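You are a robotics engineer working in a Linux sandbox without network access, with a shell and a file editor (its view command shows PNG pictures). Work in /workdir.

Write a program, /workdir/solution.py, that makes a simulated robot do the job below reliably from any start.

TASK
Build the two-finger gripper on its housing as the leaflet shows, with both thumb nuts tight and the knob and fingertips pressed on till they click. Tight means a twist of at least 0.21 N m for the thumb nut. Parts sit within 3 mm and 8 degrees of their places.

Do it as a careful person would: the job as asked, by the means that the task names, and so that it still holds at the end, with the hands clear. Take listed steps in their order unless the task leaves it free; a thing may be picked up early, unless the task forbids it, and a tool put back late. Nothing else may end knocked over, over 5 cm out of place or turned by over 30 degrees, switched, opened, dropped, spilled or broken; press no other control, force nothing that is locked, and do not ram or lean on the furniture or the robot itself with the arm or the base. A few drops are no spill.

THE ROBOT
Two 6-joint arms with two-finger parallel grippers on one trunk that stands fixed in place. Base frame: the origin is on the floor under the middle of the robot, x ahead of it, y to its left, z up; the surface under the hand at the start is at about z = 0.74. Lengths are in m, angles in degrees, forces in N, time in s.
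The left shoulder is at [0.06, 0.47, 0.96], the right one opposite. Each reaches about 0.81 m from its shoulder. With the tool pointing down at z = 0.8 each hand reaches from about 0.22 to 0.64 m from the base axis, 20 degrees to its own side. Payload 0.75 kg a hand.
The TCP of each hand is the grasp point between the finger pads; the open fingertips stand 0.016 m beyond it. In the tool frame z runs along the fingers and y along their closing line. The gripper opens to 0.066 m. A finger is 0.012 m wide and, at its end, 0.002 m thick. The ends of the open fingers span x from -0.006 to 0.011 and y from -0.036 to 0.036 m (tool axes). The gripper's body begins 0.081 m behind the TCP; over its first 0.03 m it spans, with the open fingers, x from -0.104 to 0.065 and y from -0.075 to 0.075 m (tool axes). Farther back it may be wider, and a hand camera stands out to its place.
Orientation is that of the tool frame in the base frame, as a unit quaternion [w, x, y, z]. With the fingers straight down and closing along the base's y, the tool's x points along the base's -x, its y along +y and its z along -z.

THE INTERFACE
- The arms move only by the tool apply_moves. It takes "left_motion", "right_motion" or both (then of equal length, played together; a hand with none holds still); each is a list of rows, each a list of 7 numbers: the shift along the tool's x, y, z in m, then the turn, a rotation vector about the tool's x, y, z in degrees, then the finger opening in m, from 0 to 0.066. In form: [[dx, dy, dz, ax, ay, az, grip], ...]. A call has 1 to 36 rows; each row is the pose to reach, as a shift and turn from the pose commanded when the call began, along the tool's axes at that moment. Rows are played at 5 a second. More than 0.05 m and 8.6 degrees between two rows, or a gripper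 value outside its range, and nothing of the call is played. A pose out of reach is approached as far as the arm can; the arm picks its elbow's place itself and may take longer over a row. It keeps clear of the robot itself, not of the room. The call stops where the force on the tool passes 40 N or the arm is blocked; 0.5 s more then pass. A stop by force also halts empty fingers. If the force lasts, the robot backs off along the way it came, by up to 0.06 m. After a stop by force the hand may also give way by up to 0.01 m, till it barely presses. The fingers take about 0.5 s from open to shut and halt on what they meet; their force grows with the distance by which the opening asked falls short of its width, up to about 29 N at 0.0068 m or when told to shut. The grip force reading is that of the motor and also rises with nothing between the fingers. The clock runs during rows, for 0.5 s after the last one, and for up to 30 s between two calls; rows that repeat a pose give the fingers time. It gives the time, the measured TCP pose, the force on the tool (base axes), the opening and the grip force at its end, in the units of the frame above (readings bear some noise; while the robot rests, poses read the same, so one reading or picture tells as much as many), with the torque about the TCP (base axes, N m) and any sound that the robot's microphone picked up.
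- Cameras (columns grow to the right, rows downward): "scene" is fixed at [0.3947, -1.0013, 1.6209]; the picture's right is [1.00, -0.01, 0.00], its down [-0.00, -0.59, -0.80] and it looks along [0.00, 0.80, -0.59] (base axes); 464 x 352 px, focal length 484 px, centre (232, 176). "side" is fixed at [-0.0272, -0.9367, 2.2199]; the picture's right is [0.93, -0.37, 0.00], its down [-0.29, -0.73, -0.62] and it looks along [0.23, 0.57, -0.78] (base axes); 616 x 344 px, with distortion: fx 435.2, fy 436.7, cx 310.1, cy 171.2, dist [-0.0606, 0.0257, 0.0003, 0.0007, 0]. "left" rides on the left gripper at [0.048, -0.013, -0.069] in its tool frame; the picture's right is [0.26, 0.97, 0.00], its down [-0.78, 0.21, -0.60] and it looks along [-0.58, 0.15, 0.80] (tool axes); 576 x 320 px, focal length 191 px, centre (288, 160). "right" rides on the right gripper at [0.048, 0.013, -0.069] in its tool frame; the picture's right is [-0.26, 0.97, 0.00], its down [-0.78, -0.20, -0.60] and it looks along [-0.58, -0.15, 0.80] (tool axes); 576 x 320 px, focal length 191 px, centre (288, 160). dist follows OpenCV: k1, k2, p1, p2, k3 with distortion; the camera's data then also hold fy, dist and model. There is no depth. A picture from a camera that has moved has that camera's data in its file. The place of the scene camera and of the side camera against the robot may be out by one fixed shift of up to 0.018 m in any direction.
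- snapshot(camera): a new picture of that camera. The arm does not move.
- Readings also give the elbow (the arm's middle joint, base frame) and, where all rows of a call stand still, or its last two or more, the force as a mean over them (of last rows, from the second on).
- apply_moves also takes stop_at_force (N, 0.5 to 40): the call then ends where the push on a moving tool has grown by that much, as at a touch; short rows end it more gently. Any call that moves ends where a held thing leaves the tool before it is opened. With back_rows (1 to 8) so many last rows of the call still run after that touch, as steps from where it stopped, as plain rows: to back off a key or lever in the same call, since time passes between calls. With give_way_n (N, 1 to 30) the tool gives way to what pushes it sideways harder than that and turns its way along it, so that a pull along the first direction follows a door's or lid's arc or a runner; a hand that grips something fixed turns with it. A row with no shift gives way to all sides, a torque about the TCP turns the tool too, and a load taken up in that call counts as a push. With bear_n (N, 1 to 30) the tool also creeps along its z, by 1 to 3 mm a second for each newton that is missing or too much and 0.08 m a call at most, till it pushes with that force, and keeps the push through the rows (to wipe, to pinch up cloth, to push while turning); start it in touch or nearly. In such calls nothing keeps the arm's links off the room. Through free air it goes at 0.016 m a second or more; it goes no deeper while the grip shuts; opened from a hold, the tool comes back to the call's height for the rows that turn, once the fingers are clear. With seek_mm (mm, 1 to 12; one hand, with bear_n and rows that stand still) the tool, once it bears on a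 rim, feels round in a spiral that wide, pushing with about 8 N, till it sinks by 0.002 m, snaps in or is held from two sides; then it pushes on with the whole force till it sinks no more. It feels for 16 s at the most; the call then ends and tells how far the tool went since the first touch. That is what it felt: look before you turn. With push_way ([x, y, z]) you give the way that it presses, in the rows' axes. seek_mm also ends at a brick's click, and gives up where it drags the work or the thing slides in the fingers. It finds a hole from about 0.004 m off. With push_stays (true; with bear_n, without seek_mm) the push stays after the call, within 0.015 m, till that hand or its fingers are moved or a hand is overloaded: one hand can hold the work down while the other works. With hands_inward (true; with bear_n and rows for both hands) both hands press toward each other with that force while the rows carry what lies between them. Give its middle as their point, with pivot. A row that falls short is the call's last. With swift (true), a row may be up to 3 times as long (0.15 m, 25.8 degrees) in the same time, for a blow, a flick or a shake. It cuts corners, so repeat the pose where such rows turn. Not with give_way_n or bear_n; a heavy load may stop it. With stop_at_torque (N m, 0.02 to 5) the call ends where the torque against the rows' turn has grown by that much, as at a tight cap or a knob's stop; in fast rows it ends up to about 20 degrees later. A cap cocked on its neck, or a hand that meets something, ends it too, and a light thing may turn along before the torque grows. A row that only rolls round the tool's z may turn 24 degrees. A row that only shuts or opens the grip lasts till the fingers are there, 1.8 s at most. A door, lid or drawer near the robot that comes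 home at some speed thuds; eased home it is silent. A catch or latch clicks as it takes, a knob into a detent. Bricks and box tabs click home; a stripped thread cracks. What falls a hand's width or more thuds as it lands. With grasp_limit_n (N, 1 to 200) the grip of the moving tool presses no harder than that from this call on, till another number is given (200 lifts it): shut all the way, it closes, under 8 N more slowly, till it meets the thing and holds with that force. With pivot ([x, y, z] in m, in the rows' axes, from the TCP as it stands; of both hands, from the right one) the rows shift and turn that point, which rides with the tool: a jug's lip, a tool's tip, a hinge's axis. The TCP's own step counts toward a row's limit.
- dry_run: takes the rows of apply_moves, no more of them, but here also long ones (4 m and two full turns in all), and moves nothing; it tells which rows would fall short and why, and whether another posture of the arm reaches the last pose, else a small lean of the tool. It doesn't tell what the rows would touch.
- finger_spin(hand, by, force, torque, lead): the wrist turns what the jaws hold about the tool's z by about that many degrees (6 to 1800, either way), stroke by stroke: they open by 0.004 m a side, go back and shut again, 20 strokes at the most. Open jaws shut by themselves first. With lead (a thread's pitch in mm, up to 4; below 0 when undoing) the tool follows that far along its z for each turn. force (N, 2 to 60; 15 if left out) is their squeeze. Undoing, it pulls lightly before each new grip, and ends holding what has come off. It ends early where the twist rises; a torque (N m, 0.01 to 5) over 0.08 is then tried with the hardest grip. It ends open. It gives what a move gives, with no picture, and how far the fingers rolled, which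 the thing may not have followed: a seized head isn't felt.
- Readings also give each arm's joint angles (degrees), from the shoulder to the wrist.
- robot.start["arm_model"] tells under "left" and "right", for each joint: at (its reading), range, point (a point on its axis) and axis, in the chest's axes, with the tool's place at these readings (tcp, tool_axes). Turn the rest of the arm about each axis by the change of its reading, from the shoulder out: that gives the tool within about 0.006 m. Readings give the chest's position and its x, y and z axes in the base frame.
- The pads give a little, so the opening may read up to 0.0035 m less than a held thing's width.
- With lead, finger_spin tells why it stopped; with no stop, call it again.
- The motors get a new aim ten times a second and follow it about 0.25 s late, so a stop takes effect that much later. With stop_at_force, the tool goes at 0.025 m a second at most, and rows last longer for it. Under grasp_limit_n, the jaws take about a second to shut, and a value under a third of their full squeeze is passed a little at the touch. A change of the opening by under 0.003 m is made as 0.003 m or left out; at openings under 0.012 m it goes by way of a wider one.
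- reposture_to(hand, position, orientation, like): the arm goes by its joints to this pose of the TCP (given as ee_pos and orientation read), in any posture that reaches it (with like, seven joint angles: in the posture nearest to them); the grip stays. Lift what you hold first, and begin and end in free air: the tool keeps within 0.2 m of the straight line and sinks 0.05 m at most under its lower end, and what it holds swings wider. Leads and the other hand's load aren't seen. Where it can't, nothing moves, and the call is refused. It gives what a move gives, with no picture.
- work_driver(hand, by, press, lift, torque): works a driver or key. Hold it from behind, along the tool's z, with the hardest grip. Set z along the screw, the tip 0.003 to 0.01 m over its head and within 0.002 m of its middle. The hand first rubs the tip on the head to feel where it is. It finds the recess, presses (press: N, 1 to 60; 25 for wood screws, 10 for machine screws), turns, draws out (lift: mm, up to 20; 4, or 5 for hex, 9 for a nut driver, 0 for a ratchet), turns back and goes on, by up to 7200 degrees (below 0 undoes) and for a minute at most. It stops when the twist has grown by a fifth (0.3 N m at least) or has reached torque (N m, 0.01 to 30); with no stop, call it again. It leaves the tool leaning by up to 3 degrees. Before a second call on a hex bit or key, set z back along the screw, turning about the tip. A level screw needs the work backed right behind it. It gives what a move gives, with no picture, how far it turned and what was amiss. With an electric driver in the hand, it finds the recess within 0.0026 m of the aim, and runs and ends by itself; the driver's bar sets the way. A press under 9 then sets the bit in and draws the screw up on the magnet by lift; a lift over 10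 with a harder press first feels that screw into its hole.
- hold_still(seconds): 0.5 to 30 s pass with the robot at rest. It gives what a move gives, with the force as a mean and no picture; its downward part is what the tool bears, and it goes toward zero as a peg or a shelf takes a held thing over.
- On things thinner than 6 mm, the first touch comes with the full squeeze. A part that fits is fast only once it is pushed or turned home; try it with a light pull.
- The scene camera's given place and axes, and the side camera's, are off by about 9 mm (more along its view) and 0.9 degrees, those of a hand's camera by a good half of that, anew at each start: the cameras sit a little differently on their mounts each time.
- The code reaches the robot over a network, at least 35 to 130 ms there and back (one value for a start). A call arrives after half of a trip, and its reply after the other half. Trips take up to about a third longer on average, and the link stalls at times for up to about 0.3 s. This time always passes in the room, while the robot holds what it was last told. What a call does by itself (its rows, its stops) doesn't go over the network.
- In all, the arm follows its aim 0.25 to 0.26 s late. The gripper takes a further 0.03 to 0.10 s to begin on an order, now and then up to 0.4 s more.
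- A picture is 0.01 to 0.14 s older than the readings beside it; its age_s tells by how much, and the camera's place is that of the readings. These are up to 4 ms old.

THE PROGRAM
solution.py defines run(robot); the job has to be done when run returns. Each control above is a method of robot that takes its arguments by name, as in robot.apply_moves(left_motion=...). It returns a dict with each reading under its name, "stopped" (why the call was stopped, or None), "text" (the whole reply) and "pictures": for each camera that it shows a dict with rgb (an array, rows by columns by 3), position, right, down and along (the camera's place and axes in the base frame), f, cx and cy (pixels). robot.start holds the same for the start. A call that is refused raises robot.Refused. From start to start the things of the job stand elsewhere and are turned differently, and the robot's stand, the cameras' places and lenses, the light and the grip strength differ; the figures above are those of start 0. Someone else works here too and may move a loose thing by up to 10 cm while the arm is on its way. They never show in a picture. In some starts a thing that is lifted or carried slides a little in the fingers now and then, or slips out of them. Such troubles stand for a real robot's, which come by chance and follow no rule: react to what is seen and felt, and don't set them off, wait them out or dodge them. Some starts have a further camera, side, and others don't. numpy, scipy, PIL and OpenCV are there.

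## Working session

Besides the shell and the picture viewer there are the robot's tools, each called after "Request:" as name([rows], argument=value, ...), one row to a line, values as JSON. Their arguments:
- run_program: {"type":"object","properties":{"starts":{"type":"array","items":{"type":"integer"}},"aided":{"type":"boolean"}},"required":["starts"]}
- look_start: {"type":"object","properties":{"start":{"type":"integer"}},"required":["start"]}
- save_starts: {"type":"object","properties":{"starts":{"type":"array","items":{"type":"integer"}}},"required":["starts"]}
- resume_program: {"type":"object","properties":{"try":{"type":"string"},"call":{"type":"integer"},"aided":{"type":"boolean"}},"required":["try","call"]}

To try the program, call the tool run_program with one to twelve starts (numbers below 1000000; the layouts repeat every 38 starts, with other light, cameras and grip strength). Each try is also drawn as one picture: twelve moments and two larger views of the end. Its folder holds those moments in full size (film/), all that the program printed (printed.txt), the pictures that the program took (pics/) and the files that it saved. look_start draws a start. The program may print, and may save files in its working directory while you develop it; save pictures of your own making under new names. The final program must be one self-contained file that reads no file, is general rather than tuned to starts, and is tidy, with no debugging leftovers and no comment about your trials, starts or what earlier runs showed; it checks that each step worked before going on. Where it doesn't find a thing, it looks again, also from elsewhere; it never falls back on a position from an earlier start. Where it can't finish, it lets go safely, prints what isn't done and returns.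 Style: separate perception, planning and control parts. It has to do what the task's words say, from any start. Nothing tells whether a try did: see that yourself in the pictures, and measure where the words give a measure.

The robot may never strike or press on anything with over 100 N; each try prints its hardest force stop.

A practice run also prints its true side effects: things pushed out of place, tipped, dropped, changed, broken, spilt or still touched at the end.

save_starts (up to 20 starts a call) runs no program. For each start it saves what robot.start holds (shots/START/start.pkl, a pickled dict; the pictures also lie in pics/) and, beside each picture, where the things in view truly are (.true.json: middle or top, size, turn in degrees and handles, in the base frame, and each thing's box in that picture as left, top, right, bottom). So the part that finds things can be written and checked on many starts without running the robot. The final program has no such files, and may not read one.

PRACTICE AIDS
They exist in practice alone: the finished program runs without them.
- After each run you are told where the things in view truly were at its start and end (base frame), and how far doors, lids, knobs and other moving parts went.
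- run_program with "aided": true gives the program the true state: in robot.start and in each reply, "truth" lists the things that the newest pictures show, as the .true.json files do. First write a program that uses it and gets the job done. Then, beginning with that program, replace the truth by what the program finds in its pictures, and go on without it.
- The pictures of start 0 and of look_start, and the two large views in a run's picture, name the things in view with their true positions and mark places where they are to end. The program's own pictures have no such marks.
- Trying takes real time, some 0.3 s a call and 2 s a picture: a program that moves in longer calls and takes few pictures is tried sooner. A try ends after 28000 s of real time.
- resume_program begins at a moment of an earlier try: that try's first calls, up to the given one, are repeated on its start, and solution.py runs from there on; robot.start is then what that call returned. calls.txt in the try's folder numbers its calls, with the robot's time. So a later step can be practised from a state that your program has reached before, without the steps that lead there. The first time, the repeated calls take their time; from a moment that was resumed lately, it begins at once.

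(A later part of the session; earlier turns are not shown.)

```bash
cd /workdir && cat src/a_geometry.py src/b_shapes.py src/c_hand.py src/c_parts.py src/d_kinematics.py
```

```text
import cv2
import numpy as np
from scipy.spatial.transform import Rotation

MM = 1e-3
UP = np.array([0.0, 0.0, 1.0])


# ======================================================================================
# Geometry
# ======================================================================================

def unit(v):
    v = np.asarray(v, float)
    return v / np.maximum(np.linalg.norm(v, axis=-1, keepdims=True), 1e-12)


def turn(vector):
    """Rotation matrix of a rotation vector in radians."""
    return cv2.Rodrigues(np.array(vector, float))[0]


def turn_of(R):
    return Rotation.from_matrix(R[:3, :3]).as_rotvec()


def frame(p=(0, 0, 0), R=None):
    T = np.eye(4)
    T[:3, 3] = p
    if R is not None:
        T[:3, :3] = R
    return T


def about_z(degrees, p=(0, 0, 0)):
    return frame(p, turn(UP * np.radians(degrees)))


def inverse(T):
    return frame(-T[:3, :3].T @ T[:3, 3], T[:3, :3].T)


def carry(T, points):
    return np.asarray(points, float) @ T[:3, :3].T + T[:3, 3]


def twisted(T, twist, centre=(0, 0, 0)):
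    """T shifted by twist[:3] and turned by twist[3:] about centre, all in the outer frame."""
    R = turn(twist[3:])
    return frame(R @ (T[:3, 3] - centre) + centre + twist[:3], R @ T[:3, :3])


def twist_between(A, B, centre):
    """The twist about centre that takes A to B."""
    M = B @ inverse(A)
    return np.r_[carry(M, centre) - centre, turn_of(M)]


def yaw_of(T):
    return np.degrees(np.arctan2(T[1, 0] - T[0, 1], T[0, 0] + T[1, 1]))


def tilt_of(T):
    return np.degrees(np.arccos(np.clip(T[2, 2], -1, 1)))


def wrap(degrees, period=360.0):
    return (degrees + period / 2) % period - period / 2


def cross(a, b):
    a, b = np.asarray(a), np.asarray(b)
    return np.stack([a[..., 1] * b[..., 2] - a[..., 2] * b[..., 1],
                     a[..., 2] * b[..., 0] - a[..., 0] * b[..., 2],
                     a[..., 0] * b[..., 1] - a[..., 1] * b[..., 0]], -1)


# ======================================================================================
# Solid models (sizes in mm)
# ======================================================================================

def disc(diameter, z, x=0.0, y=0.0, sides=32):
    a = np.arange(sides) * 2 * np.pi / sides
    r = diameter / 2 * (1 + (np.pi / sides) ** 2 / 3)
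    return np.c_[x + r * np.cos(a), y + r * np.sin(a), np.full(sides, float(z))]


def rect(length, width, z, x=0.0, y=0.0, corner=0.0):
    points = []
    for k, (sx, sy) in enumerate(((1, 1), (-1, 1), (-1, -1), (1, -1))):
        for a in np.radians(90 * k + (np.linspace(0, 90, 5) if corner else np.zeros(1))):
            points.append([x + sx * (length / 2 - corner) + corner * np.cos(a),
                           y + sy * (width / 2 - corner) + corner * np.sin(a), z])
    return np.array(points)


class Solid:
    """A convex body lofted through rings of points from the bottom up, with its colour and its holes."""

    def __init__(self, colour, *rings, holes=()):
        self.colour = colour
        self.rings = np.array(rings, float) * MM
        self.holes = holes
        a, b = self.rings[:-1], self.rings[1:]
        self.sides = unit(cross(np.roll(b, -1, 1) - a, b - np.roll(a, -1, 1)))
        self.caps = [sign * unit(cross(r, np.roll(r, -1, 0)).sum(0))
                     for sign, r in ((-1, self.rings[0]), (1, self.rings[-1]))]
        self.corners = self.rings.reshape(-1, 3)
        self.middle = (self.corners.min(0) + self.corners.max(0)) / 2
        self.radius = np.linalg.norm(self.corners - self.middle, axis=1).max()
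        self.normals = np.vstack([self.sides.reshape(-1, 3)] + self.caps)
        self.offsets = (self.corners @ self.normals.T).max(0)

    def edges(self, hollow=False):
        """Both ends of each edge and the outward normals of the faces that meet in it."""
        rings, count = self.rings, self.rings.shape[1]
        sides = -self.sides if hollow else self.sides
        faces = np.concatenate([np.tile(self.caps[0], (1, count, 1)), sides, np.tile(self.caps[1], (1, count, 1))])
        level = rings, np.roll(rings, -1, 1), faces[:-1], faces[1:]
        rising = rings[:-1], rings[1:], sides, np.roll(sides, 1, 1)
        return [np.vstack([a.reshape(-1, 3), b.reshape(-1, 3)]) for a, b in zip(level, rising)]

    def span(self, origin, ways, grow=0.0):
        """Where the rays origin + t * ways enter and leave the body, and the face that they enter by."""
        rate = ways @ self.normals.T
        rate[np.abs(rate) < 1e-12] = 1e-12
        t = (self.offsets + grow - self.normals @ origin) / rate
        entries = np.where(rate < 0, t, -np.inf)
        return entries.max(1), np.where(rate > 0, t, np.inf).min(1), entries.argmax(1)


class Shape:
    """Several solids as one rigid thing, with sample points along all its edges."""

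    def __init__(self, *solids, spacing=1.5, marked=None):
        """marked picks, from the samples' places in mm, those that pictures are to be searched for."""
        self.solids = solids
        groups = [(s.edges(), k) for k, s in enumerate(solids)]
        groups += [(h.edges(hollow=True), k) for k, s in enumerate(solids) for h in s.holes]
        a, b, n1, n2 = (np.vstack([g[i] for g, _ in groups]) for i in range(4))
        owner = np.concatenate([np.full(len(g[0]), k) for g, k in groups])
        length = np.linalg.norm(b - a, axis=1)
        counts = np.maximum(np.round(length / (spacing * MM)), 1).astype(int)
        edge = np.repeat(np.arange(len(a)), counts)
        along = np.concatenate([(np.arange(n) + 0.5) / n for n in counts])
        self.steps = ((b - a) / counts[:, None])[edge]
        self.points = a[edge] + (b - a)[edge] * along[:, None]
        self.n1, self.n2, self.owner = n1[edge], n2[edge], owner[edge]
        self.crease = (self.n1 * self.n2).sum(1) < np.cos(np.radians(28))
        self.marked = marked(*(self.points / MM).T) if marked else np.ones(len(self.points), bool)
        self.corners = np.vstack([s.corners for s in solids])
        self.low, self.high = self.corners.min(0), self.corners.max(0)
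        self.middle = (self.low + self.high) / 2
        self.radius = np.linalg.norm(self.corners - self.middle, axis=1).max()

    def outline(self, eye):
        """Which samples lie on a silhouette or on a crease that faces the eye, and which on a silhouette."""
        rays = self.points - eye
        front1, front2 = (rays * self.n1).sum(1) < 0, (rays * self.n2).sum(1) < 0
        return (front1 ^ front2) | (self.crease & (front1 | front2)), front1 ^ front2

    def hides(self, eye, points, grow=-0.15 * MM):
        """Which points this shape hides from the eye (both in the shape's frame)."""
        hidden = np.zeros(len(points), bool)
        ways = points - eye
        far = np.linalg.norm(ways, axis=1)
        ways = ways / far[:, None]
        for solid in self.solids:
            offset = solid.middle - eye
            depth, reach = ways @ offset, solid.radius + abs(grow)
            near = np.flatnonzero(~hidden & (offset @ offset - depth ** 2 < reach ** 2) & (depth - reach < far))
            if not len(near):
                continue
            enter, leave, _ = solid.span(eye, ways[near], grow)
            leave = np.minimum(leave, far[near])
            hit = (enter < leave) & (leave > 0)
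            near, enter, leave = near[hit], enter[hit], leave[hit]
            solid_there = np.ones(len(near), bool)
            for hole in solid.holes if len(near) else ():
                first, last, _ = hole.span(eye, ways[near], 0.15 * MM)
                solid_there &= ~((first <= enter) & (last >= leave))
            hidden[near[solid_there]] = True
        return hidden


def cylinder(colour, diameter, z0, z1, x=0.0, y=0.0, top=0.0, foot=0.0, holes=(), sides=32):
    """An upright cylinder whose top and foot may be chamfered."""
    profile = [(diameter - 2 * foot, z0)] * bool(foot) + [(diameter, z0 + foot), (diameter, z1 - top)]
    profile += [(diameter - 2 * top, z1)] * bool(top)
    return Solid(colour, *[disc(d, z, x, y, sides) for d, z in profile], holes=holes)


def block(colour, length, width, z0, z1, x=0.0, y=0.0, top=0.0, corner=0.0, holes=()):
    """An upright box whose corners may be rounded and whose top may be chamfered."""
    profile = [(0, z0), (0, z1 - top)] + [(top, z1)] * bool(top)
    return Solid(colour, *[rect(length - 2 * c, width - 2 * c, z, x, y, max(corner - c, 0.1) if corner else 0)
                           for c, z in profile], holes=holes)


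def bore(diameter, z0, z1, x=0.0, y=0.0, lead=0.0):
    return cylinder(None, diameter, z0, z1, x, y, sides=24) if not lead else Solid(
        None, *[disc(d, z, x, y, 24) for d, z in ((diameter, z0), (diameter, z1 - lead), (diameter + 2 * lead, z1))])


def slot(length, width, z0, z1, x=0.0, y=0.0, lead=0.0):
    return Solid(None, *[rect(length + 2 * c, width + 2 * c, z, x, y)
                         for c, z in [(0, z0), (0, z1 - lead)] + [(lead, z1)] * bool(lead)])


# ======================================================================================
# The robot's hand (tool axes, mm)
# ======================================================================================

JAW_TIP = 16.0
# Sections through a finger: z, then from and to in x, then from and to in y beyond the opening.
JAW_WEDGE = ((-30, -17.6, 18.0, 4.6, 22.0), (JAW_TIP, -1.1, 8.6, 0.0, 2.0))
JAW_ROOT = ((-56, -25, 22, 6.0, 24.0), (-44, -22, 29, 5.0, 24.0), (-33, -18, 27, 4.0, 23.0), (-19, -12, 15.6, 3.0, 18.0))
# Boxes round the rest of the hand: from and to in x, y and z.
HAND_BOXES = ((-24, 24, -76, 76, -112, -79), (-105, -50, -24, 24, -135, -79), (24, 66, -28, 28, -110, -62),
              (-26, 26, -60, 60, -80, -56), (-36, 36, -40, 40, -235, -112))


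def jaw_shape(way):
    """A finger as pictures show it; only the long straight edges of its tapering end are searched for."""
    def loft(sections):
        return Solid("black", *[rect(x1 - x0, y1 - y0, z, (x0 + x1) / 2, way * (y0 + y1) / 2) for z, x0, x1, y0, y1 in sections])

    def marked(x, y, z):
        inner = way * y < (JAW_TIP - z) * 0.1 + 0.3
        return (z > -16) & np.where(x > 8, ~inner, inner)

    return Shape(loft(JAW_WEDGE), loft(JAW_ROOT), marked=marked)


JAW, OTHER_JAW = jaw_shape(1), jaw_shape(-1)


def box_points(x0, x1, y0, y1, z0, z1, spacing):
    axes = [np.linspace(a, b, int(np.ceil((b - a) / spacing)) + 1) for a, b in ((x0, x1), (y0, y1), (z0, z1))]
    grid = np.stack(np.meshgrid(*axes), -1).reshape(-1, 3)
    return grid[((grid == grid.min(0)) | (grid == grid.max(0))).any(1)]


def jaw_points():
    points = []
    for sections, levels in ((JAW_WEDGE, np.arange(JAW_TIP, -20, -4)), (JAW_ROOT, np.arange(-20, -57, -6))):
        table = np.array(sections, float)
        for z in levels:
            x0, x1, y0, y1 = (np.interp(z, table[:, 0], table[:, k]) for k in range(1, 5))
            points.append(box_points(x0, x1, y0, y1, z, z, 4 if z > -20 else 7))
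    return np.vstack(points) * MM


JAW_POINTS = jaw_points()
BODY_POINTS = np.vstack([box_points(*box, 14) for box in HAND_BOXES]) * MM


# ======================================================================================
# The kit (each part's own axes are those of the housing once it is fitted; mm)
# ======================================================================================

class Grip:
    """Two opposite faces to hold a part by: their distance, the height of their top and how deep the fingertips go."""

    def __init__(self, width, top, depths, across="y", x=0.0, y=0.0, force=200, cost=0.0):
        self.width, self.top, self.depths, self.x, self.y = width, top, depths, x, y
        self.headings, self.force, self.cost = (0, 180) if across == "y" else (90, -90), force, cost


class Kind:
    """A sort of thing. It looks and fits the same after a turn by period degrees; 0 stands for round."""

    def __init__(self, name, period, solids, grips=(), marked=None):
        self.name, self.period, self.grips = name, period, grips
        self.shape = Shape(*solids, marked=marked)


def tooth(colour, root, tip, height, pose):
    """A tooth along x; root and tip are each a distance and a width."""
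    outline = [(root[0], -root[1] / 2), (tip[0], -tip[1] / 2), (tip[0], tip[1] / 2), (root[0], root[1] / 2)]
    return Solid(colour, *[carry(pose, [(x, y, z) for x, y in outline]) for z in (0, height)])


HOUSING = Kind("housing", 360, [
    block("steel", 190, 99.7, 0, 12.6, corner=4.6),
    block("slate", 150, 56, 24.1, 53.5, corner=4.2, holes=[
        bore(33, 28, 53.5), bore(16.6, 33, 53.5, 29.5), slot(13, 41.3, 33, 53.5, -31),
        bore(10.5, 40, 53.5, 50, -18), bore(10.5, 40, 53.5, -50, 18)]),
    *[cylinder("steel", 7.8, 53.5, 104, x, top=1, sides=16) for x in (63, -63)]])
HOLDER = Kind("washer holder", 360, [
    block("slate", 181.5, 40, 0, 13.4, corner=4, holes=[bore(9.6, 0, 13.4, x) for x in (-22.5, -67.5)]),
    *[cylinder("slate", d, z0, z1, x, sides=16) for x in (22.5, 67.5) for d, z0, z1 in ((17.4, 13.4, 24), (8, 24, 28.5))]])
BOARD = Kind("driver board", 180, [block("green", 11, 39.8, 0, 32.6)],
             [Grip(11, 33, (9,), "x"), Grip(40, 33, (7,), "y", cost=3)])
CAPACITOR = Kind("capacitor", 0, [cylinder("navy", 15.5, 0, 31.6, sides=24)], [Grip(16, 32, (9,))])
MOTOR = Kind("motor", 0, [cylinder("black", 31.8, 0, 7.3), cylinder("steel", 31.8, 7.3, 38.5),
                          cylinder("steel", 5.7, 38.5, 63, top=0.8, sides=16)], [Grip(32, 38.5, (9,))])
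PIN = Kind("dowel pin", 0, [cylinder("steel", 10, 0, 26, top=1.2, sides=24)], [Grip(10, 26, (9,))])
GUIDE = Kind("rack guide", 180, [
    block("white", 150, 56, 0, 28.9, corner=4, holes=[slot(78.7, 46.8, 16.8, 28.9), bore(8.4, 0, 28.9, 63), bore(8.4, 0, 28.9, -63)]),
    *[block("white", 21.5, 3.1, 16.8, 23.9, -28.6 * way, 10 * way) for way in (1, -1)]], [Grip(56, 29, (14,))])
PINION = Kind("pinion", 360 / 14, [
    cylinder("brass", 23.4, 0, 11.6), cylinder("brass", 11.9, 11.6, 40, top=1.2, sides=24),
    *[tooth("brass", (11.4, 2.0), (15.8, 0.7), 11, about_z(90 + k * 360 / 14)) for k in range(14)]], [Grip(12, 40, (15, 11))])
RACK = Kind("rack", 360, [
    block("steel", 70, 6.9, 0, 11.9, 0, 19.65), block("steel", 14.1, 9.2, 0, 11.9, 28, 11.6),
    block("steel", 14.1, 14.1, 0, 40, 28, 0, top=1.5),
    *[tooth("steel", (0, 4.2), (4, 1.6), 11.9, about_z(-90, (2 * np.pi * (k - 4.5), 16.25, 0))) for k in range(8)]],
    [Grip(14, 40, (17, 12), "x", 28), Grip(14, 40, (17, 12), "y", 28)])
COVER = Kind("cover", 180, [block("blue", 150, 56, 0, 8.2, corner=4, holes=[
    bore(17.6, 0, 8.2), *[bore(9, 0, 8.2, x) for x in (63, -63)], *[slot(24.3, 15.7, 0, 8.2, x) for x in (28, -28)]])],
    [Grip(56, 9, (7,))])
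BUSH = Kind("guide bush", 0, [cylinder("black", 16.6, 0, 7.8), cylinder("black", 21.8, 7.8, 16.6, holes=[bore(12.6, 7.8, 16.6)])],
            [Grip(22, 17, (7,))])
KNOB = Kind("knob", 0, [cylinder("red", 21.8, 0, 12)], [Grip(22, 13, (9,))])
WASHER = Kind("washer", 0, [cylinder("steel", 22.8, 0, 3.9, holes=[bore(9.4, 0, 3.9)])], [Grip(23, 4, (4.5,))])
NUT = Kind("thumb nut", 0, [cylinder("black", 18.6, 0, 12.1), cylinder("black", 26.9, 12.1, 23.8, holes=[bore(10, 12.1, 23.8)])],
           [Grip(27, 24, (10,))])
FINGER = Kind("finger", 360, [
    block("steel", 22, 22.6, 0, 21.5), Solid("steel", rect(21.3, 20.1, 21.5), rect(14.1, 20, 52, -10.1)),
    block("steel", 8.2, 14, 52, 65, -10.1, top=1.2)],
    [Grip(20, 52, (14,), "y", -7), Grip(8, 65, (11,), "x", -10, cost=2)])
FINGERTIP = Kind("fingertip", 180, [block("orange", 14, 21, 0, 21, corner=2.4)],
                 [Grip(14, 21.5, (13,), "x"), Grip(21, 21.5, (13,), "y")])

PLATFORM = Shape(block("black", 100, 1100, 31, 95, 126), spacing=50)


class Seat:
    """A part's place on the housing, the height above it at which the part first engages and that at which it is let go."""

    def __init__(self, kind, x, y, z, entry, yaw=0.0, release=0.0):
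        self.kind, self.local = kind, about_z(yaw, np.array([x, y, z]) * MM)
        self.entry, self.release = entry * MM, release * MM


SEATS = [
    Seat(BOARD, -31, 0, 33.8, 20), Seat(CAPACITOR, 29.5, 0, 34, 20), Seat(MOTOR, 0, 0, 27.6, 26),
    Seat(PIN, 50, -18, 41, 13), Seat(PIN, -50, 18, 41, 13),
    Seat(GUIDE, 0, 0, 54.3, 50), Seat(PINION, 0, 0, 71.3, 20),
    Seat(RACK, 0, 0, 71.3, 13), Seat(RACK, 0, 0, 71.3, 13, 180),
    Seat(COVER, 0, 0, 84, 27), Seat(BUSH, 0, 0, 85, 26), Seat(KNOB, 0, 0, 102, 9),
    Seat(WASHER, 63, 0, 93, 11, release=4), Seat(WASHER, -63, 0, 93, 11, release=4), Seat(NUT, 63, 0, 97, 7), Seat(NUT, -63, 0, 97, 7),
    Seat(FINGER, 28, 0, 94, 17), Seat(FINGER, -28, 0, 94, 17, 180),
    Seat(FINGERTIP, 17.9, 0, 146, 13), Seat(FINGERTIP, -17.9, 0, 146, 13)]


# ======================================================================================
# Kinematics (joint angles in degrees, signed alike for both arms)
# ======================================================================================

TABLE = 0.74
SHOULDERS = {"left": np.array([0.06, 0.47, 0.96]), "right": np.array([0.06, -0.47, 0.96])}
UPPER_ARM, FOREARM, HAND_LENGTH = np.array([0.06, 0.0, 0.3]), 0.3, 0.1997
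JOINT_LOW = np.array([-110.0, -95.0, 11.3, -165.0, 15.0, -170.0])
JOINT_HIGH = np.array([110.0, 66.0, 170.0, 165.0, 122.0, 170.0])
TOOL_DOWN = np.diag([-1.0, 1.0, -1.0])
FULL_OPENING = 0.066


def axis_turn(axis, degrees):
    a = np.radians(degrees)
    R = np.zeros(np.shape(a) + (3, 3))
    i, j = (axis + 1) % 3, (axis + 2) % 3
    R[..., axis, axis] = 1
    R[..., i, i] = R[..., j, j] = np.cos(a)
    R[..., j, i] = np.sin(a)
    R[..., i, j] = -np.sin(a)
    return R


def chain(side, q):
    """The tool's pose, and a point and the direction of each joint's axis. q may hold many postures."""
    q = np.asarray(q, float)
    R, p = np.eye(3), np.broadcast_to(SHOULDERS[side], q.shape[:-1] + (3,))
    points, axes = [], []
    for k, (axis, link) in enumerate(zip((2, 1, 1, 2, 1, 2), (0 * UP, UPPER_ARM, FOREARM * UP, 0 * UP, 0 * UP, HAND_LENGTH * UP))):
        R = R @ axis_turn(axis, q[..., k])
        points.append(p)
        axes.append(R[..., axis])
        p = p + R @ link
    T = np.zeros(q.shape[:-1] + (4, 4))
    T[..., :3, :3], T[..., :3, 3], T[..., 3, 3] = R, p, 1
    return T, np.stack(points, -2), np.stack(axes, -2)


def forward(side, q):
    return chain(side, q)[0]


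def jacobian(side, q, centre):
    """Twist of the tool about centre for each radian of each joint."""
    _, points, axes = chain(side, q)
    return np.hstack([cross(axes, centre - points), axes]).T


def wrist_distance(side, T):
    return np.linalg.norm(T[..., :3, 3] - HAND_LENGTH * T[..., :3, 2] - SHOULDERS[side], axis=-1)


def backward(side, T):
    """Joint angles for a tool pose, elbow up. Out of reach, the arm stretches toward it."""
    w = T[..., :3, 3] - HAND_LENGTH * T[..., :3, 2] - SHOULDERS[side]
    upper, kink = np.linalg.norm(UPPER_ARM), np.arctan2(UPPER_ARM[0], UPPER_ARM[2])
    bend = np.arccos(np.clip(((w ** 2).sum(-1) - upper ** 2 - FOREARM ** 2) / (2 * upper * FOREARM), -1, 1))
    waist = np.degrees(np.arctan2(w[..., 1], w[..., 0]))
    shoulder = np.degrees(np.arctan2(np.hypot(w[..., 0], w[..., 1]), w[..., 2]) - kink
                          - np.arctan2(FOREARM * np.sin(bend), upper + FOREARM * np.cos(bend)))
    elbow = np.degrees(bend + kink)
    M = np.swapaxes(axis_turn(2, waist) @ axis_turn(1, shoulder + elbow), -1, -2) @ T[..., :3, :3]
    wrist = np.degrees([np.arctan2(M[..., 1, 2], M[..., 0, 2]), np.arccos(np.clip(M[..., 2, 2], -1, 1)),
                        np.arctan2(M[..., 2, 1], -M[..., 2, 0])])
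    return np.stack([waist, shoulder, elbow, *wrist], -1)


def leaning(heading, lean):
    """Orientation of a tool that points down and leans toward a heading; its fingers close level."""
    return axis_turn(2, heading) @ axis_turn(1, -np.asarray(lean, float)) @ TOOL_DOWN


def raised(T, height):
    return frame(UP * height) @ T
```

```bash
cd /workdir && cat src/e_vision.py src/h_control.py
```

```text
# ======================================================================================
# Perception: pictures and edges
# ======================================================================================

def picture_pose(picture):
    u, _, v = np.linalg.svd(np.array([picture["right"], picture["down"], picture["along"]], float).T)
    return frame(picture["position"], u @ v)


class View:
    """One picture of a hand camera, with the arm's readings and the camera's best known pose."""

    def __init__(self, picture, arm):
        self.arm, self.q, self.opening = arm, arm.q.copy(), arm.opening
        self.read_pose = picture_pose(picture) @ inverse(arm.read_mount)
        self.rgb = np.asarray(picture["rgb"])[..., :3]
        self.size = np.array(self.rgb.shape[1::-1])
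        self.focal, self.centre = picture["f"], np.array([picture["cx"], picture["cy"]]) - 0.5
        white = max(float(np.percentile(self.rgb[::4, ::4].max(2), 85)), 40.0)
        self.tones = cv2.GaussianBlur((self.rgb.astype(np.float32) * (0.9 / white)) ** 0.6, (0, 0), 0.6)
        self.refresh()

    def refresh(self):
        self.tool = self.arm.corrected(self.q, self.read_pose)
        self.T = self.tool @ self.arm.mount
        self.eye = self.T[:3, 3]

    def project(self, points):
        P = (points - self.eye) @ self.T[:3, :3]
        return P[..., :2] / np.maximum(P[..., 2:], 1e-3) * self.focal + self.centre

    def contains(self, pixels, margin=3):
        return ((pixels > margin) & (pixels < self.size - 1 - margin)).all(-1)

    def rays(self, pixels):
        flat = (np.asarray(pixels, float) - self.centre) / self.focal
        return np.concatenate([flat, np.ones(flat.shape[:-1] + (1,))], -1) @ self.T[:3, :3].T

    def on_level(self, pixels, z):
        rays = self.rays(pixels)
        return self.eye + rays * ((z - self.eye[2]) / np.minimum(rays[..., 2:], -1e-3))

    def jaws(self):
        return [(JAW, self.tool @ about_z(0, (0, self.opening / 2, 0))),
                (OTHER_JAW, self.tool @ about_z(0, (0, -self.opening / 2, 0)))]


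def hidden_by(eye, points, bodies, grow):
    """Which points are hidden from the eye by one of the bodies, each a shape and its pose."""
    hidden = np.zeros(len(points), bool)
    if not len(points):
        return hidden
    ways = unit(points - eye)
    axis = unit(ways.mean(0))
    spread, far = np.arccos(np.clip((ways @ axis).min(), -1, 1)), np.linalg.norm(points - eye, axis=1).max()
    for shape, T in bodies:
        offset = carry(T, shape.middle) - eye
        distance, radius = np.linalg.norm(offset), shape.radius + grow
        if distance > radius and (distance - radius > far or np.arccos(np.clip(offset @ axis / distance, -1, 1))
                                  > spread + np.arcsin(radius / distance)):
            continue
        back, open_ = inverse(T), np.flatnonzero(~hidden)
        hidden[open_] = shape.hides(carry(back, eye), carry(back, points[open_]), grow)
    return hidden


def visible_samples(view, shape, T, bodies):
    """The edge samples of a shape that show in a view."""
    eye = carry(inverse(T), view.eye)
    chosen = np.flatnonzero(shape.outline(eye)[0] & shape.marked)
    chosen = chosen[view.contains(view.project(carry(T, shape.points[chosen])))]
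    chosen = chosen[~shape.hides(eye, shape.points[chosen])]
    return chosen[~hidden_by(view.eye, carry(T, shape.points[chosen]), bodies, 0.6 * MM)]


class Probe:
    """The picture's edges across each visible edge sample of a posed shape."""

    def __init__(self, view, shape, T, chosen, reach):
        self.chosen = chosen
        self.points = carry(T, shape.points[chosen])
        self.pixels = view.project(self.points)
        along = (view.project(self.points + 0.01 * shape.steps[chosen] @ T[:3, :3].T) - self.pixels) * 100
        self.weights = np.minimum(np.linalg.norm(along, axis=1) / 2.5, 1)
        along = unit(along)
        self.across = np.c_[-along[:, 1], along[:, 0]]
        P = (self.points - view.eye) @ view.T[:3, :3]
        slope = np.c_[self.across, -(self.across * P[:, :2]).sum(1) / P[:, 2]] * (view.focal / P[:, 2:])
        self.slope = slope @ view.T[:3, :3].T
        offsets = np.arange(-reach - 1, reach + 1.01, 0.5)
        lines = self.pixels[:, None] + self.across[:, None] * offsets[:, None]
        profile = sum(cv2.remap(view.tones, (lines + k * along[:, None]).astype(np.float32), None, cv2.INTER_LINEAR,
                                borderMode=cv2.BORDER_REPLICATE) for k in (-0.8, 0, 0.8)) / 3
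        change = np.linalg.norm(profile[:, 2:] - profile[:, :-2], axis=2)
        before, at, after = change[:, :-2], change[:, 1:-1], change[:, 2:]
        peaks = np.where((at > before) & (at >= after), at, 0)
        best = np.argsort(-peaks, 1)[:, :4]
        before, at, after, peaks = (np.take_along_axis(a, best, 1) for a in (before, at, after, peaks))
        self.found = offsets[2:-2][best] + (peaks > 0) * 0.25 * (before - after) / np.minimum(before - 2 * at + after, -1e-9)
        self.strength = peaks ** 2 / (peaks ** 2 + 0.05 ** 2) * np.minimum(1, 1.5 * peaks / (peaks[:, :1] + 1e-6))

    def rates(self, centre):
        """Pixels that each sample moves across its edge for a twist of the shape about centre."""
        return np.c_[self.slope, cross(self.points - centre, self.slope)]

    def match(self, shift, sigma):
        """For samples moved by shift: where their edges lie, and how far that is trusted."""
        likely = self.strength * np.exp(-0.5 * ((self.found - shift[:, None]) / sigma) ** 2)
        total = likely.sum(1)
        return ((likely * self.found).sum(1) / (total + 1e-9),
                self.weights * (self.strength * likely).sum(1) / (total + 0.15))


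# ======================================================================================
# Perception: one filter for the arms' calibration and the poses of all things
# ======================================================================================

def spread(shift, angle):
    """Six standard deviations from mm and degrees, each one number or three."""
    return np.r_[np.ones(3) * shift * MM, np.ones(3) * np.radians(angle)]


def twist_map(R, origin, centre):
    """Turns a twist about origin in the axes R into a twist about centre in the base frame."""
    M = np.zeros((6, 6))
    M[:3, :3] = M[3:, 3:] = R
    M[:3, 3:] = cross(R.T, centre - origin).T
    return M


class Thing:
    """A part or fixture. Its pose is kept against its parent: the table (None), an arm or the housing."""

    def __init__(self, kind, local, slot):
        self.kind, self.shape, self.local, self.slot = kind, kind.shape, local, slot
        self.parent = None
        self.lost = False

    def pose(self, view=None):
        if self.parent is None:
            return self.local
        return (view.tool if view and view.arm is self.parent else self.parent.pose()) @ self.local


class Fit:
    """How well a thing's edges agreed with a picture."""

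    def __init__(self, seen=0.0, quality=0.0):
        self.seen, self.quality = seen, quality


class Scene:
    """Keeps the things' poses and the arms' calibration, with their joint covariance."""

    SCALES = ((40, 18.0), (24, 10.0), (14, 5.0), (7, 2.5), (4, 1.2), (3, 0.8))
    JOINT_DOUBT = np.radians([1.2, 1.0, 1.0, 2.5, 1.5, 2.5])
    JOINT_DRIFT = np.radians([0.01, 0.02, 0.03, 0.04, 0.04, 0.03])
    JOINT_FLEX = np.radians([0.07, 0.12, 0.16, 0.18, 0.2, 0.14])

    def __init__(self, arms):
        self.arms, self.things = arms, []
        self.slots = {arm: np.arange(18).reshape(3, 6) + 18 * k for k, arm in enumerate(arms)}
        self.P = np.diag(np.tile(np.r_[self.JOINT_DOUBT, self.JOINT_FLEX, spread(4.5, 0.6)], len(arms)) ** 2)
        self.last_posture = {arm: arm.q.copy() for arm in arms}

    def add(self, kind, pose, doubt):
        thing = Thing(kind, pose, np.arange(6) + len(self.P))
        self.P = np.pad(self.P, (0, 6))
        self.things.append(thing)
        self.put(thing, None, pose, doubt)
        return thing

    def put(self, thing, parent, local, doubt):
        """Sets a thing's pose anew."""
        thing.parent, thing.local, thing.lost = parent, local, False
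        self.P[thing.slot], self.P[:, thing.slot] = 0, 0
        self.loosen(thing, doubt)

    def loosen(self, thing, doubt, axes=np.eye(3)):
        """Allows for a thing having moved; axes are those of the doubt in its parent's frame."""
        M = twist_map(axes, 0 * UP, 0 * UP) * doubt
        self.P[np.ix_(thing.slot, thing.slot)] += M @ M.T

    def hand_over(self, thing, parent):
        """Gives a thing another parent where it stands."""
        pose, base = thing.pose(), parent.pose() if parent else np.eye(4)
        F = np.eye(len(self.P))
        F[thing.slot] = twist_map(base[:3, :3].T, 0 * UP, 0 * UP) @ (self.motion(thing, pose[:3, 3]) - self.motion(parent, pose[:3, 3]))
        self.P = F @ self.P @ F.T
        thing.parent, thing.local = parent, inverse(base) @ pose

    def motion(self, body, centre, view=None):
        """The twist of a thing or an arm's tool about centre for each entry of the state."""
        M = np.zeros((6, len(self.P)))
        if isinstance(body, Thing):
            M = self.motion(body.parent, centre, view)
            pose = body.pose(view)
            M[:, body.slot] = twist_map(pose[:3, :3] @ body.local[:3, :3].T, pose[:3, 3], centre)
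        elif body is not None:
            q = view.q if view and view.arm is body else body.q
            M[:, self.slots[body][:2].ravel()] = np.tile(jacobian(body.side, q + body.offsets, centre), 2)
        return M

    def shift(self, x):
        for arm, (bias, flex, mount) in self.slots.items():
            arm.offsets, arm.flex = arm.offsets + np.degrees(x[bias] + x[flex]), arm.flex + np.degrees(x[flex])
            arm.mount = twisted(arm.mount, x[mount], arm.mount[:3, 3])
        for thing in self.things:
            thing.local = twisted(thing.local, x[thing.slot], thing.local[:3, 3])

    def pin(self, thing, error, doubt):
        """Takes in that a thing's pose in the base frame lacks the twist error, known to within doubt."""
        A = self.motion(thing, thing.pose()[:3, 3])
        gain = self.P @ A.T @ np.linalg.inv(A @ self.P @ A.T + np.diag(doubt ** 2))
        self.shift(gain @ error)
        self.P = self.P - gain @ A @ self.P
        self.P = (self.P + self.P.T) / 2

    def bodies(self, view, but=None):
        return [(t.shape, t.pose(view)) for t in self.things if t is not but and not t.lost] + view.jaws()

    def _model(self, view, targets):
        """For the targets' twists against the camera: their poses, Jacobian and what the state leaves unexplained."""
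        poses = [target.pose(view) if isinstance(target, Thing) else view.jaws()[target][1] for target in targets]
        shapes = [target.shape if isinstance(target, Thing) else view.jaws()[target][0] for target in targets]
        A, wobble, noise, centres = [], [], np.zeros((6 * len(targets),) * 2), []
        for k, (target, shape, pose) in enumerate(zip(targets, shapes, poses)):
            body = target if isinstance(target, Thing) else view.arm
            centre = carry(pose, shape.middle)
            camera = self.motion(view.arm, centre, view)
            camera[:, self.slots[view.arm][2]] = twist_map(view.tool[:3, :3], view.eye, centre)
            A.append(self.motion(body, centre, view) - camera)
            rides = body is view.arm or body.parent is view.arm
            wobble.append(twist_map(np.eye(3), view.tool[:3, 3], centre) * spread(0.12, 0.04) * (not rides))
            distance, ray = np.linalg.norm(centre - view.eye), unit(centre - view.eye)
            blur = 0.25 * distance / view.focal + 0.05 * MM
            block = np.diag(np.repeat([blur, blur / shape.radius], 3) ** 2)
            block[:3, :3] += np.outer(ray, ray) * (1.2 * blur * distance / shape.radius) ** 2
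            noise[6 * k:6 * k + 6, 6 * k:6 * k + 6] = block
            centres.append(centre)
        wobble = np.vstack(wobble)
        return shapes, poses, centres, np.vstack(A), noise + wobble @ wobble.T

    def _fit(self, view, targets):
        """Fits the targets from coarse to fine; moves the state and returns what it takes to finish or undo that."""
        moved, extra = np.zeros(len(self.P)), np.zeros((len(targets), 6))
        fits, probes = [Fit() for _ in targets], [None] * len(targets)
        scales = None
        while scales is None or scales:
            view.refresh()
            shapes, poses, centres, A, noise = self._model(view, targets)
            S = A @ self.P @ A.T + noise
            if scales is None:
                doubts = [view.focal * np.sqrt(np.trace(S[6 * k:6 * k + 3, 6 * k:6 * k + 3]) / 3 + np.trace(
                    S[6 * k + 3:6 * k + 6, 6 * k + 3:6 * k + 6]) * shapes[k].radius ** 2 / 12) / np.linalg.norm(c - view.eye)
                    for k, c in enumerate(centres)]
                scales = [s for s in self.SCALES if s[1] <= max(1.6 * max(doubts), 1.3)] + [self.SCALES[-1]]
            reach, sigma = scales.pop(0)
            rates = []
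            for k, target in enumerate(targets):
                pose, probes[k] = twisted(poses[k], extra[k], centres[k]), None
                if sigma <= max(2.5 * doubts[k], 2.5):
                    others = [b for b in self.bodies(view, target) if b[0] is not shapes[k] or isinstance(target, Thing)]
                    chosen = visible_samples(view, shapes[k], pose, others)
                    if len(chosen) >= 6:
                        probes[k] = Probe(view, shapes[k], pose, chosen[::2] if sigma > 2 and len(chosen) > 150 else chosen, reach)
                rates.append(probes[k] and probes[k].rates(centres[k]))
            prior, r = np.linalg.inv(S), extra.copy()
            for _ in range(6):
                H, b = prior.copy(), -prior @ A @ moved
                for k, (probe, J) in enumerate(zip(probes, rates)):
                    if probe:
                        found, weight = probe.match(J @ (r[k] - extra[k]), sigma)
                        fits[k] = Fit(probe.weights.sum(), weight.sum() / probe.weights.sum())
                        weighted = J.T * (weight * 0.35 / sigma ** 2)
                        H[6 * k:6 * k + 6, 6 * k:6 * k + 6] += weighted @ J
                        b[6 * k:6 * k + 6] += weighted @ (found + J @ extra[k])
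                    else:
                        fits[k] = Fit()
                r = np.linalg.solve(H, b).reshape(-1, 6)
            pull = prior @ (r.ravel() + A @ moved)
            step = self.P @ A.T @ pull - moved
            self.shift(step)
            moved, extra = moved + step, (noise @ pull).reshape(-1, 6)
        gain = self.P @ A.T
        return fits, self.P - gain @ (prior - prior @ np.linalg.solve(H, prior)) @ gain.T

    def state(self):
        return ([(a.offsets, a.flex, a.mount) for a in self.arms], [(t.parent, t.local, t.lost) for t in self.things], self.P.copy())

    def restore(self, state):
        for arm, calibration in zip(self.arms, state[0]):
            arm.offsets, arm.flex, arm.mount = calibration
        for thing, (parent, local, lost) in zip(self.things, state[1]):
            thing.parent, thing.local, thing.lost = parent, local, lost
        self.P = state[2].copy()

    def in_view(self, view, within):
        near = [t for t in self.things if not t.lost and t.parent not in [a for a in self.arms if a is not view.arm]]
        middles = [carry(t.pose(view), t.shape.middle) for t in near]
        return [t for t, m in zip(near, middles) if np.linalg.norm(m - view.eye) < within + 2 * t.shape.radius
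                and view.contains(view.project(m), -view.focal * t.shape.radius / np.linalg.norm(m - view.eye))]

    def follow(self, arm, q):
        """Lets what was learnt of an arm's flex in one posture fade on the way to another."""
        travel = np.abs(q - self.last_posture[arm]).sum() + 1
        self.last_posture[arm] = q
        keep, (bias, flex, _) = np.exp(-travel / 50), self.slots[arm]
        arm.offsets, arm.flex = arm.offsets - (1 - keep) * arm.flex, keep * arm.flex
        self.P[flex] *= keep
        self.P[:, flex] *= keep
        self.P[flex, flex] += (1 - keep ** 2) * self.JOINT_FLEX ** 2
        self.P[bias, bias] += self.JOINT_DRIFT ** 2 * travel / 60

    def observe(self, view, things=None, least=0.42):
        """Takes a picture in. Things that don't fit it are left as they were. Returns the fit of each."""
        self.follow(view.arm, view.q)
        view.refresh()
        targets = [0, 1] + list(self.in_view(view, 0.28) if things is None else things)
        before, results = self.state(), {}
        while targets:
            fits, P = self._fit(view, targets)
            results.update(zip(targets, fits))
            good = [t for t, fit in zip(targets, fits) if fit.quality >= least or not fit.seen]
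            if len(good) == len(targets):
                self.P = (P + P.T) / 2
                break
            self.restore(before)
            targets = [t for t in good if results[t].seen]
        view.refresh()
        return results


# ======================================================================================
# Control: one arm
# ======================================================================================

class Slack:
    """How far an arm's joints rest from their aims: a sag, a friction band round it and a tremor (degrees)."""

    TREMOR, TREMOR_TRAVEL = spread(0.55, 0.14), 4 * MM
    DOUBT = np.array([0.03, 0.15, 0.12, 0.05, 0.08, 0.05])

    def __init__(self, side):
        self.side = side
        self.x = np.zeros(18)
        self.P = np.diag(np.r_[self.DOUBT, 0.6 * self.DOUBT, np.full(6, 0.2)] ** 2)

    def band(self, q):
        out = np.hypot(*(forward(self.side, q)[:2, 3] - SHOULDERS[self.side][:2]))
        return (np.array([0, 0.1 + 2.7 * out, 0.22, 0, 0.18, 0]) + self.x[:6],
                np.maximum(np.array([0.16, 0.5 + 1.35 * out, 0.42, 0.15, 0.18, 0.17]) + self.x[6:12], 0.05))

    def tremor(self, q):
        J = jacobian(self.side, q, forward(self.side, q)[:3, 3])
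        M = np.degrees(np.linalg.solve(J.T @ J + 1e-5 * np.eye(6), J.T * self.TREMOR))
        return M @ M.T

    def lasting(self, aims):
        """The share of the present tremor that outlasts a move through these aims."""
        travel = np.linalg.norm(np.diff(forward(self.side, aims)[:, :3, 3], axis=0), axis=1).sum()
        return max(1 - travel / self.TREMOR_TRAVEL, 0.0)

    def loosen(self, share):
        self.P[range(6), range(6)] += (share * self.DOUBT) ** 2

    def move(self, aims):
        keep = self.lasting(aims)
        F = np.r_[np.ones(12), np.full(6, keep)]
        self.x, self.P = F * self.x, self.P * np.outer(F, F)
        self.P[12:, 12:] += (1 - keep ** 2) * self.tremor(aims[-1])
        self.loosen(np.sqrt(min(0.01 + np.abs(aims[-1] - aims[0])[:3].sum() / 80, 0.5)))

    def learn(self, q, aim, ways):
        """Takes in where the joints came to rest; ways tells how each turned last, 0 for not at all."""
        sag, half = self.band(q)
        off = q - aim - sag - self.x[12:]
        ways = np.where(ways != 0, ways, -np.sign(off) * (np.abs(off) > half))
        used = np.flatnonzero(ways)
        A = np.hstack([np.eye(6), -np.diag(ways), np.eye(6)])[used]
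        gain = self.P @ A.T @ np.linalg.inv(A @ self.P @ A.T + 0.05 ** 2 * np.eye(len(used)))
        self.x = self.x + gain @ (off + ways * half)[used]
        self.P = self.P - gain @ A @ self.P


class Arm:
    """Moves one arm by its joints, allowing for their slack and for the calibration that the scene keeps."""

    def __init__(self, robot, side):
        self.robot, self.side, self.slack = robot, side, Slack(side)
        self.signs = np.array([1, 1, 1, 1, 1, 1]) if side == "right" else np.array([-1, 1, 1, -1, 1, -1])
        self.offsets, self.flex = np.zeros(6), np.zeros(6)
        self.read(robot.start)
        self.read_mount = inverse(self.read_pose) @ picture_pose(robot.start["pictures"][side])
        self.mount = self.read_mount.copy()
        self.aim, self.grip = self.q.copy(), min(self.opening, FULL_OPENING)

    def read(self, reply):
        def value(name):
            return np.array(reply[f"{self.side}_{name}"], float)

        w, x, y, z = value("orientation")
        self.read_pose = frame(value("ee_pos"), Rotation.from_quat([x, y, z, w]).as_matrix())
        q, tcp = value("joint angles")[[0, 1, 3, 4, 5, 6]] * self.signs, self.read_pose[:3, 3]
        J = jacobian(self.side, q, tcp)[:3] * np.radians(1)
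        self.q = q + J.T @ np.linalg.solve(J @ J.T + np.eye(3) * (1.5 * MM) ** 2, tcp - forward(self.side, q)[:3, 3])
        self.force, self.moment = value("contact_force"), value("moment")
        self.opening, self.reply = float(value("opening")), reply

    def corrected(self, q, read_pose):
        return forward(self.side, q + self.offsets) @ inverse(forward(self.side, q)) @ read_pose

    def pose(self):
        return self.corrected(self.q, self.read_pose)

    def joints_for(self, T):
        return backward(self.side, T) - self.offsets

    def error(self, goal, point):
        """The twist that takes the tool to goal, about a point given in the tool's frame."""
        pose = self.pose()
        return twist_between(pose, goal, carry(pose, point))

    def look(self):
        view = View(self.robot.snapshot(camera=self.side)["pictures"][self.side], self)
        self.read_pose = view.read_pose
        return view

    def anchor(self):
        """Makes the commanded pose a known one, so that rows can be reckoned from it. For free air only."""
        T = forward(self.side, self.q - self.slack.band(self.q)[0])
        x, y, z, w = Rotation.from_matrix(T[:3, :3]).as_quat().tolist()
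        self.read(self.robot.reposture_to(hand=self.side, position=T[:3, 3].tolist(), orientation=[w, x, y, z]))
        self.aim = backward(self.side, T)

    def play(self, aims, grip=None, **options):
        """Sends joint aims as rows. False where the robot stopped or fell short."""
        self.grip = self.grip if grip is None else float(np.clip(grip, 0, FULL_OPENING))
        for first in range(0, len(aims), 36):
            part = np.array(aims[first:first + 36])
            steps = inverse(forward(self.side, self.aim)) @ forward(self.side, part)
            rows = [[*T[:3, 3].tolist(), *np.degrees(turn_of(T)).tolist(), self.grip] for T in steps]
            reply = self.robot.apply_moves(**{self.side + "_motion": rows}, **options)
            self.read(reply)
            self.slack.move(np.vstack([self.aim, part]))
            self.aim = part[-1]
            if reply["stopped"] or "commanded pose is now" in reply["text"] or "out of reach" in reply["text"]:
                self.aim = self.q.copy()
                self.slack.loosen(1.5)
                return False
        return True

    def _rows_to(self, start, end, swift):
        a, b = forward(self.side, np.array([start, end]))
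        size = max(np.linalg.norm(b[:3, 3] - a[:3, 3]) / 0.047, np.degrees(np.linalg.norm(turn_of(inverse(a) @ b))) / 8.2)
        count = int(size / (3 if swift else 1)) + 1
        return [start + (end - start) * (k + 1) / count for k in range(count)]

    def follow(self, path, grip=None, rest=0, free=True, **options):
        """Goes through joint postures, each aim leading by the slack of the way that its joint turns."""
        tremor = np.sqrt(np.diag(self.slack.tremor(path[-1])))
        aims, aim, last, run = [], self.aim, self.q.copy(), np.zeros(6)
        for q in path:
            sag, half = self.slack.band(q)
            step = q - last
            lead = np.clip(step / (0.6 * tremor), -1, 1)
            lead[1] = np.sign(step[1]) if abs(step[1]) > 0.04 else np.clip((aim - q + sag)[1] / half[1], -1, 1)
            aim = q - sag + lead * half
            aim = aim - self.slack.x[12:] * self.slack.lasting(np.array([self.aim, aim]))
            aim[2] = max(aim[2], JOINT_LOW[2] + 4)
            aims += self._rows_to(aims[-1] if aims else self.aim, aim, options.get("swift"))
            run = np.where(run * step > 0, run + step, np.where(np.abs(lead) == 1, step, 0))
            last = np.where(np.abs(lead) == 1, q, last)
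        before = self.q
        done = self.play(aims + [aim] * rest, grip, **options)
        if done and free:
            gone = self.q - before
            ways = np.sign(gone) * (np.abs(gone) > 0.07) if len(path) == 1 else np.sign(run) * (np.abs(run) > 0.8)
            self.slack.learn(self.q, self.aim, ways)
            SLACKLOG.append((self.side, self.q, self.aim, ways, len(path), self.opening < self.grip + 0.003))
        return done

    def line(self, goal, step):
        """Postures along the straight line to a pose."""
        start = self.pose()
        twist = twist_between(start, goal, start[:3, 3])
        count = int(max(np.linalg.norm(twist[:3]) / step, np.degrees(np.linalg.norm(twist[3:])) / (step * 400))) + 1
        drift = self.q - self.joints_for(start)
        return [self.joints_for(twisted(start, twist * (k + 1) / count, start[:3, 3])) + drift for k in range(count)]

    def glide(self, goal, step=8 * MM, **options):
        return self.follow(self.line(goal, step), **options)

    def step(self, goal, **options):
        return self.follow(self.line(goal, 1.0), **options)

    def trim(self, goal, point, allowed):
        """The posture that puts a point of the tool within allowed of goal, sparing the joints with most slack."""
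        J = jacobian(self.side, self.q + self.offsets, carry(self.pose(), point)) * np.radians(1) / allowed[:, None]
        error = self.error(goal, point) / allowed
        for still in ([1, 2], [1], []):
            used = [k for k in range(6) if k not in still]
            change = np.zeros(6)
            change[used] = np.linalg.solve(J[:, used].T @ J[:, used] + 0.5 * np.eye(len(used)), J[:, used].T @ error)
            if np.abs(J @ change - error).max() < 0.7:
                break
        return self.q + change

    def settle(self, goal, allowed, point=PAD, tries=6):
        """Trims the tool in free air until it is within allowed of goal."""
        for _ in range(tries):
            if (np.abs(self.error(goal, point)) < allowed).all():
                return True
            self.follow([self.trim(goal, point, allowed)])
        return bool((np.abs(self.error(goal, point)) < allowed).all())

    def set_grip(self, opening, force=200, rows=2):
        return self.play([self.aim] * rows, opening, grasp_limit_n=force)
```

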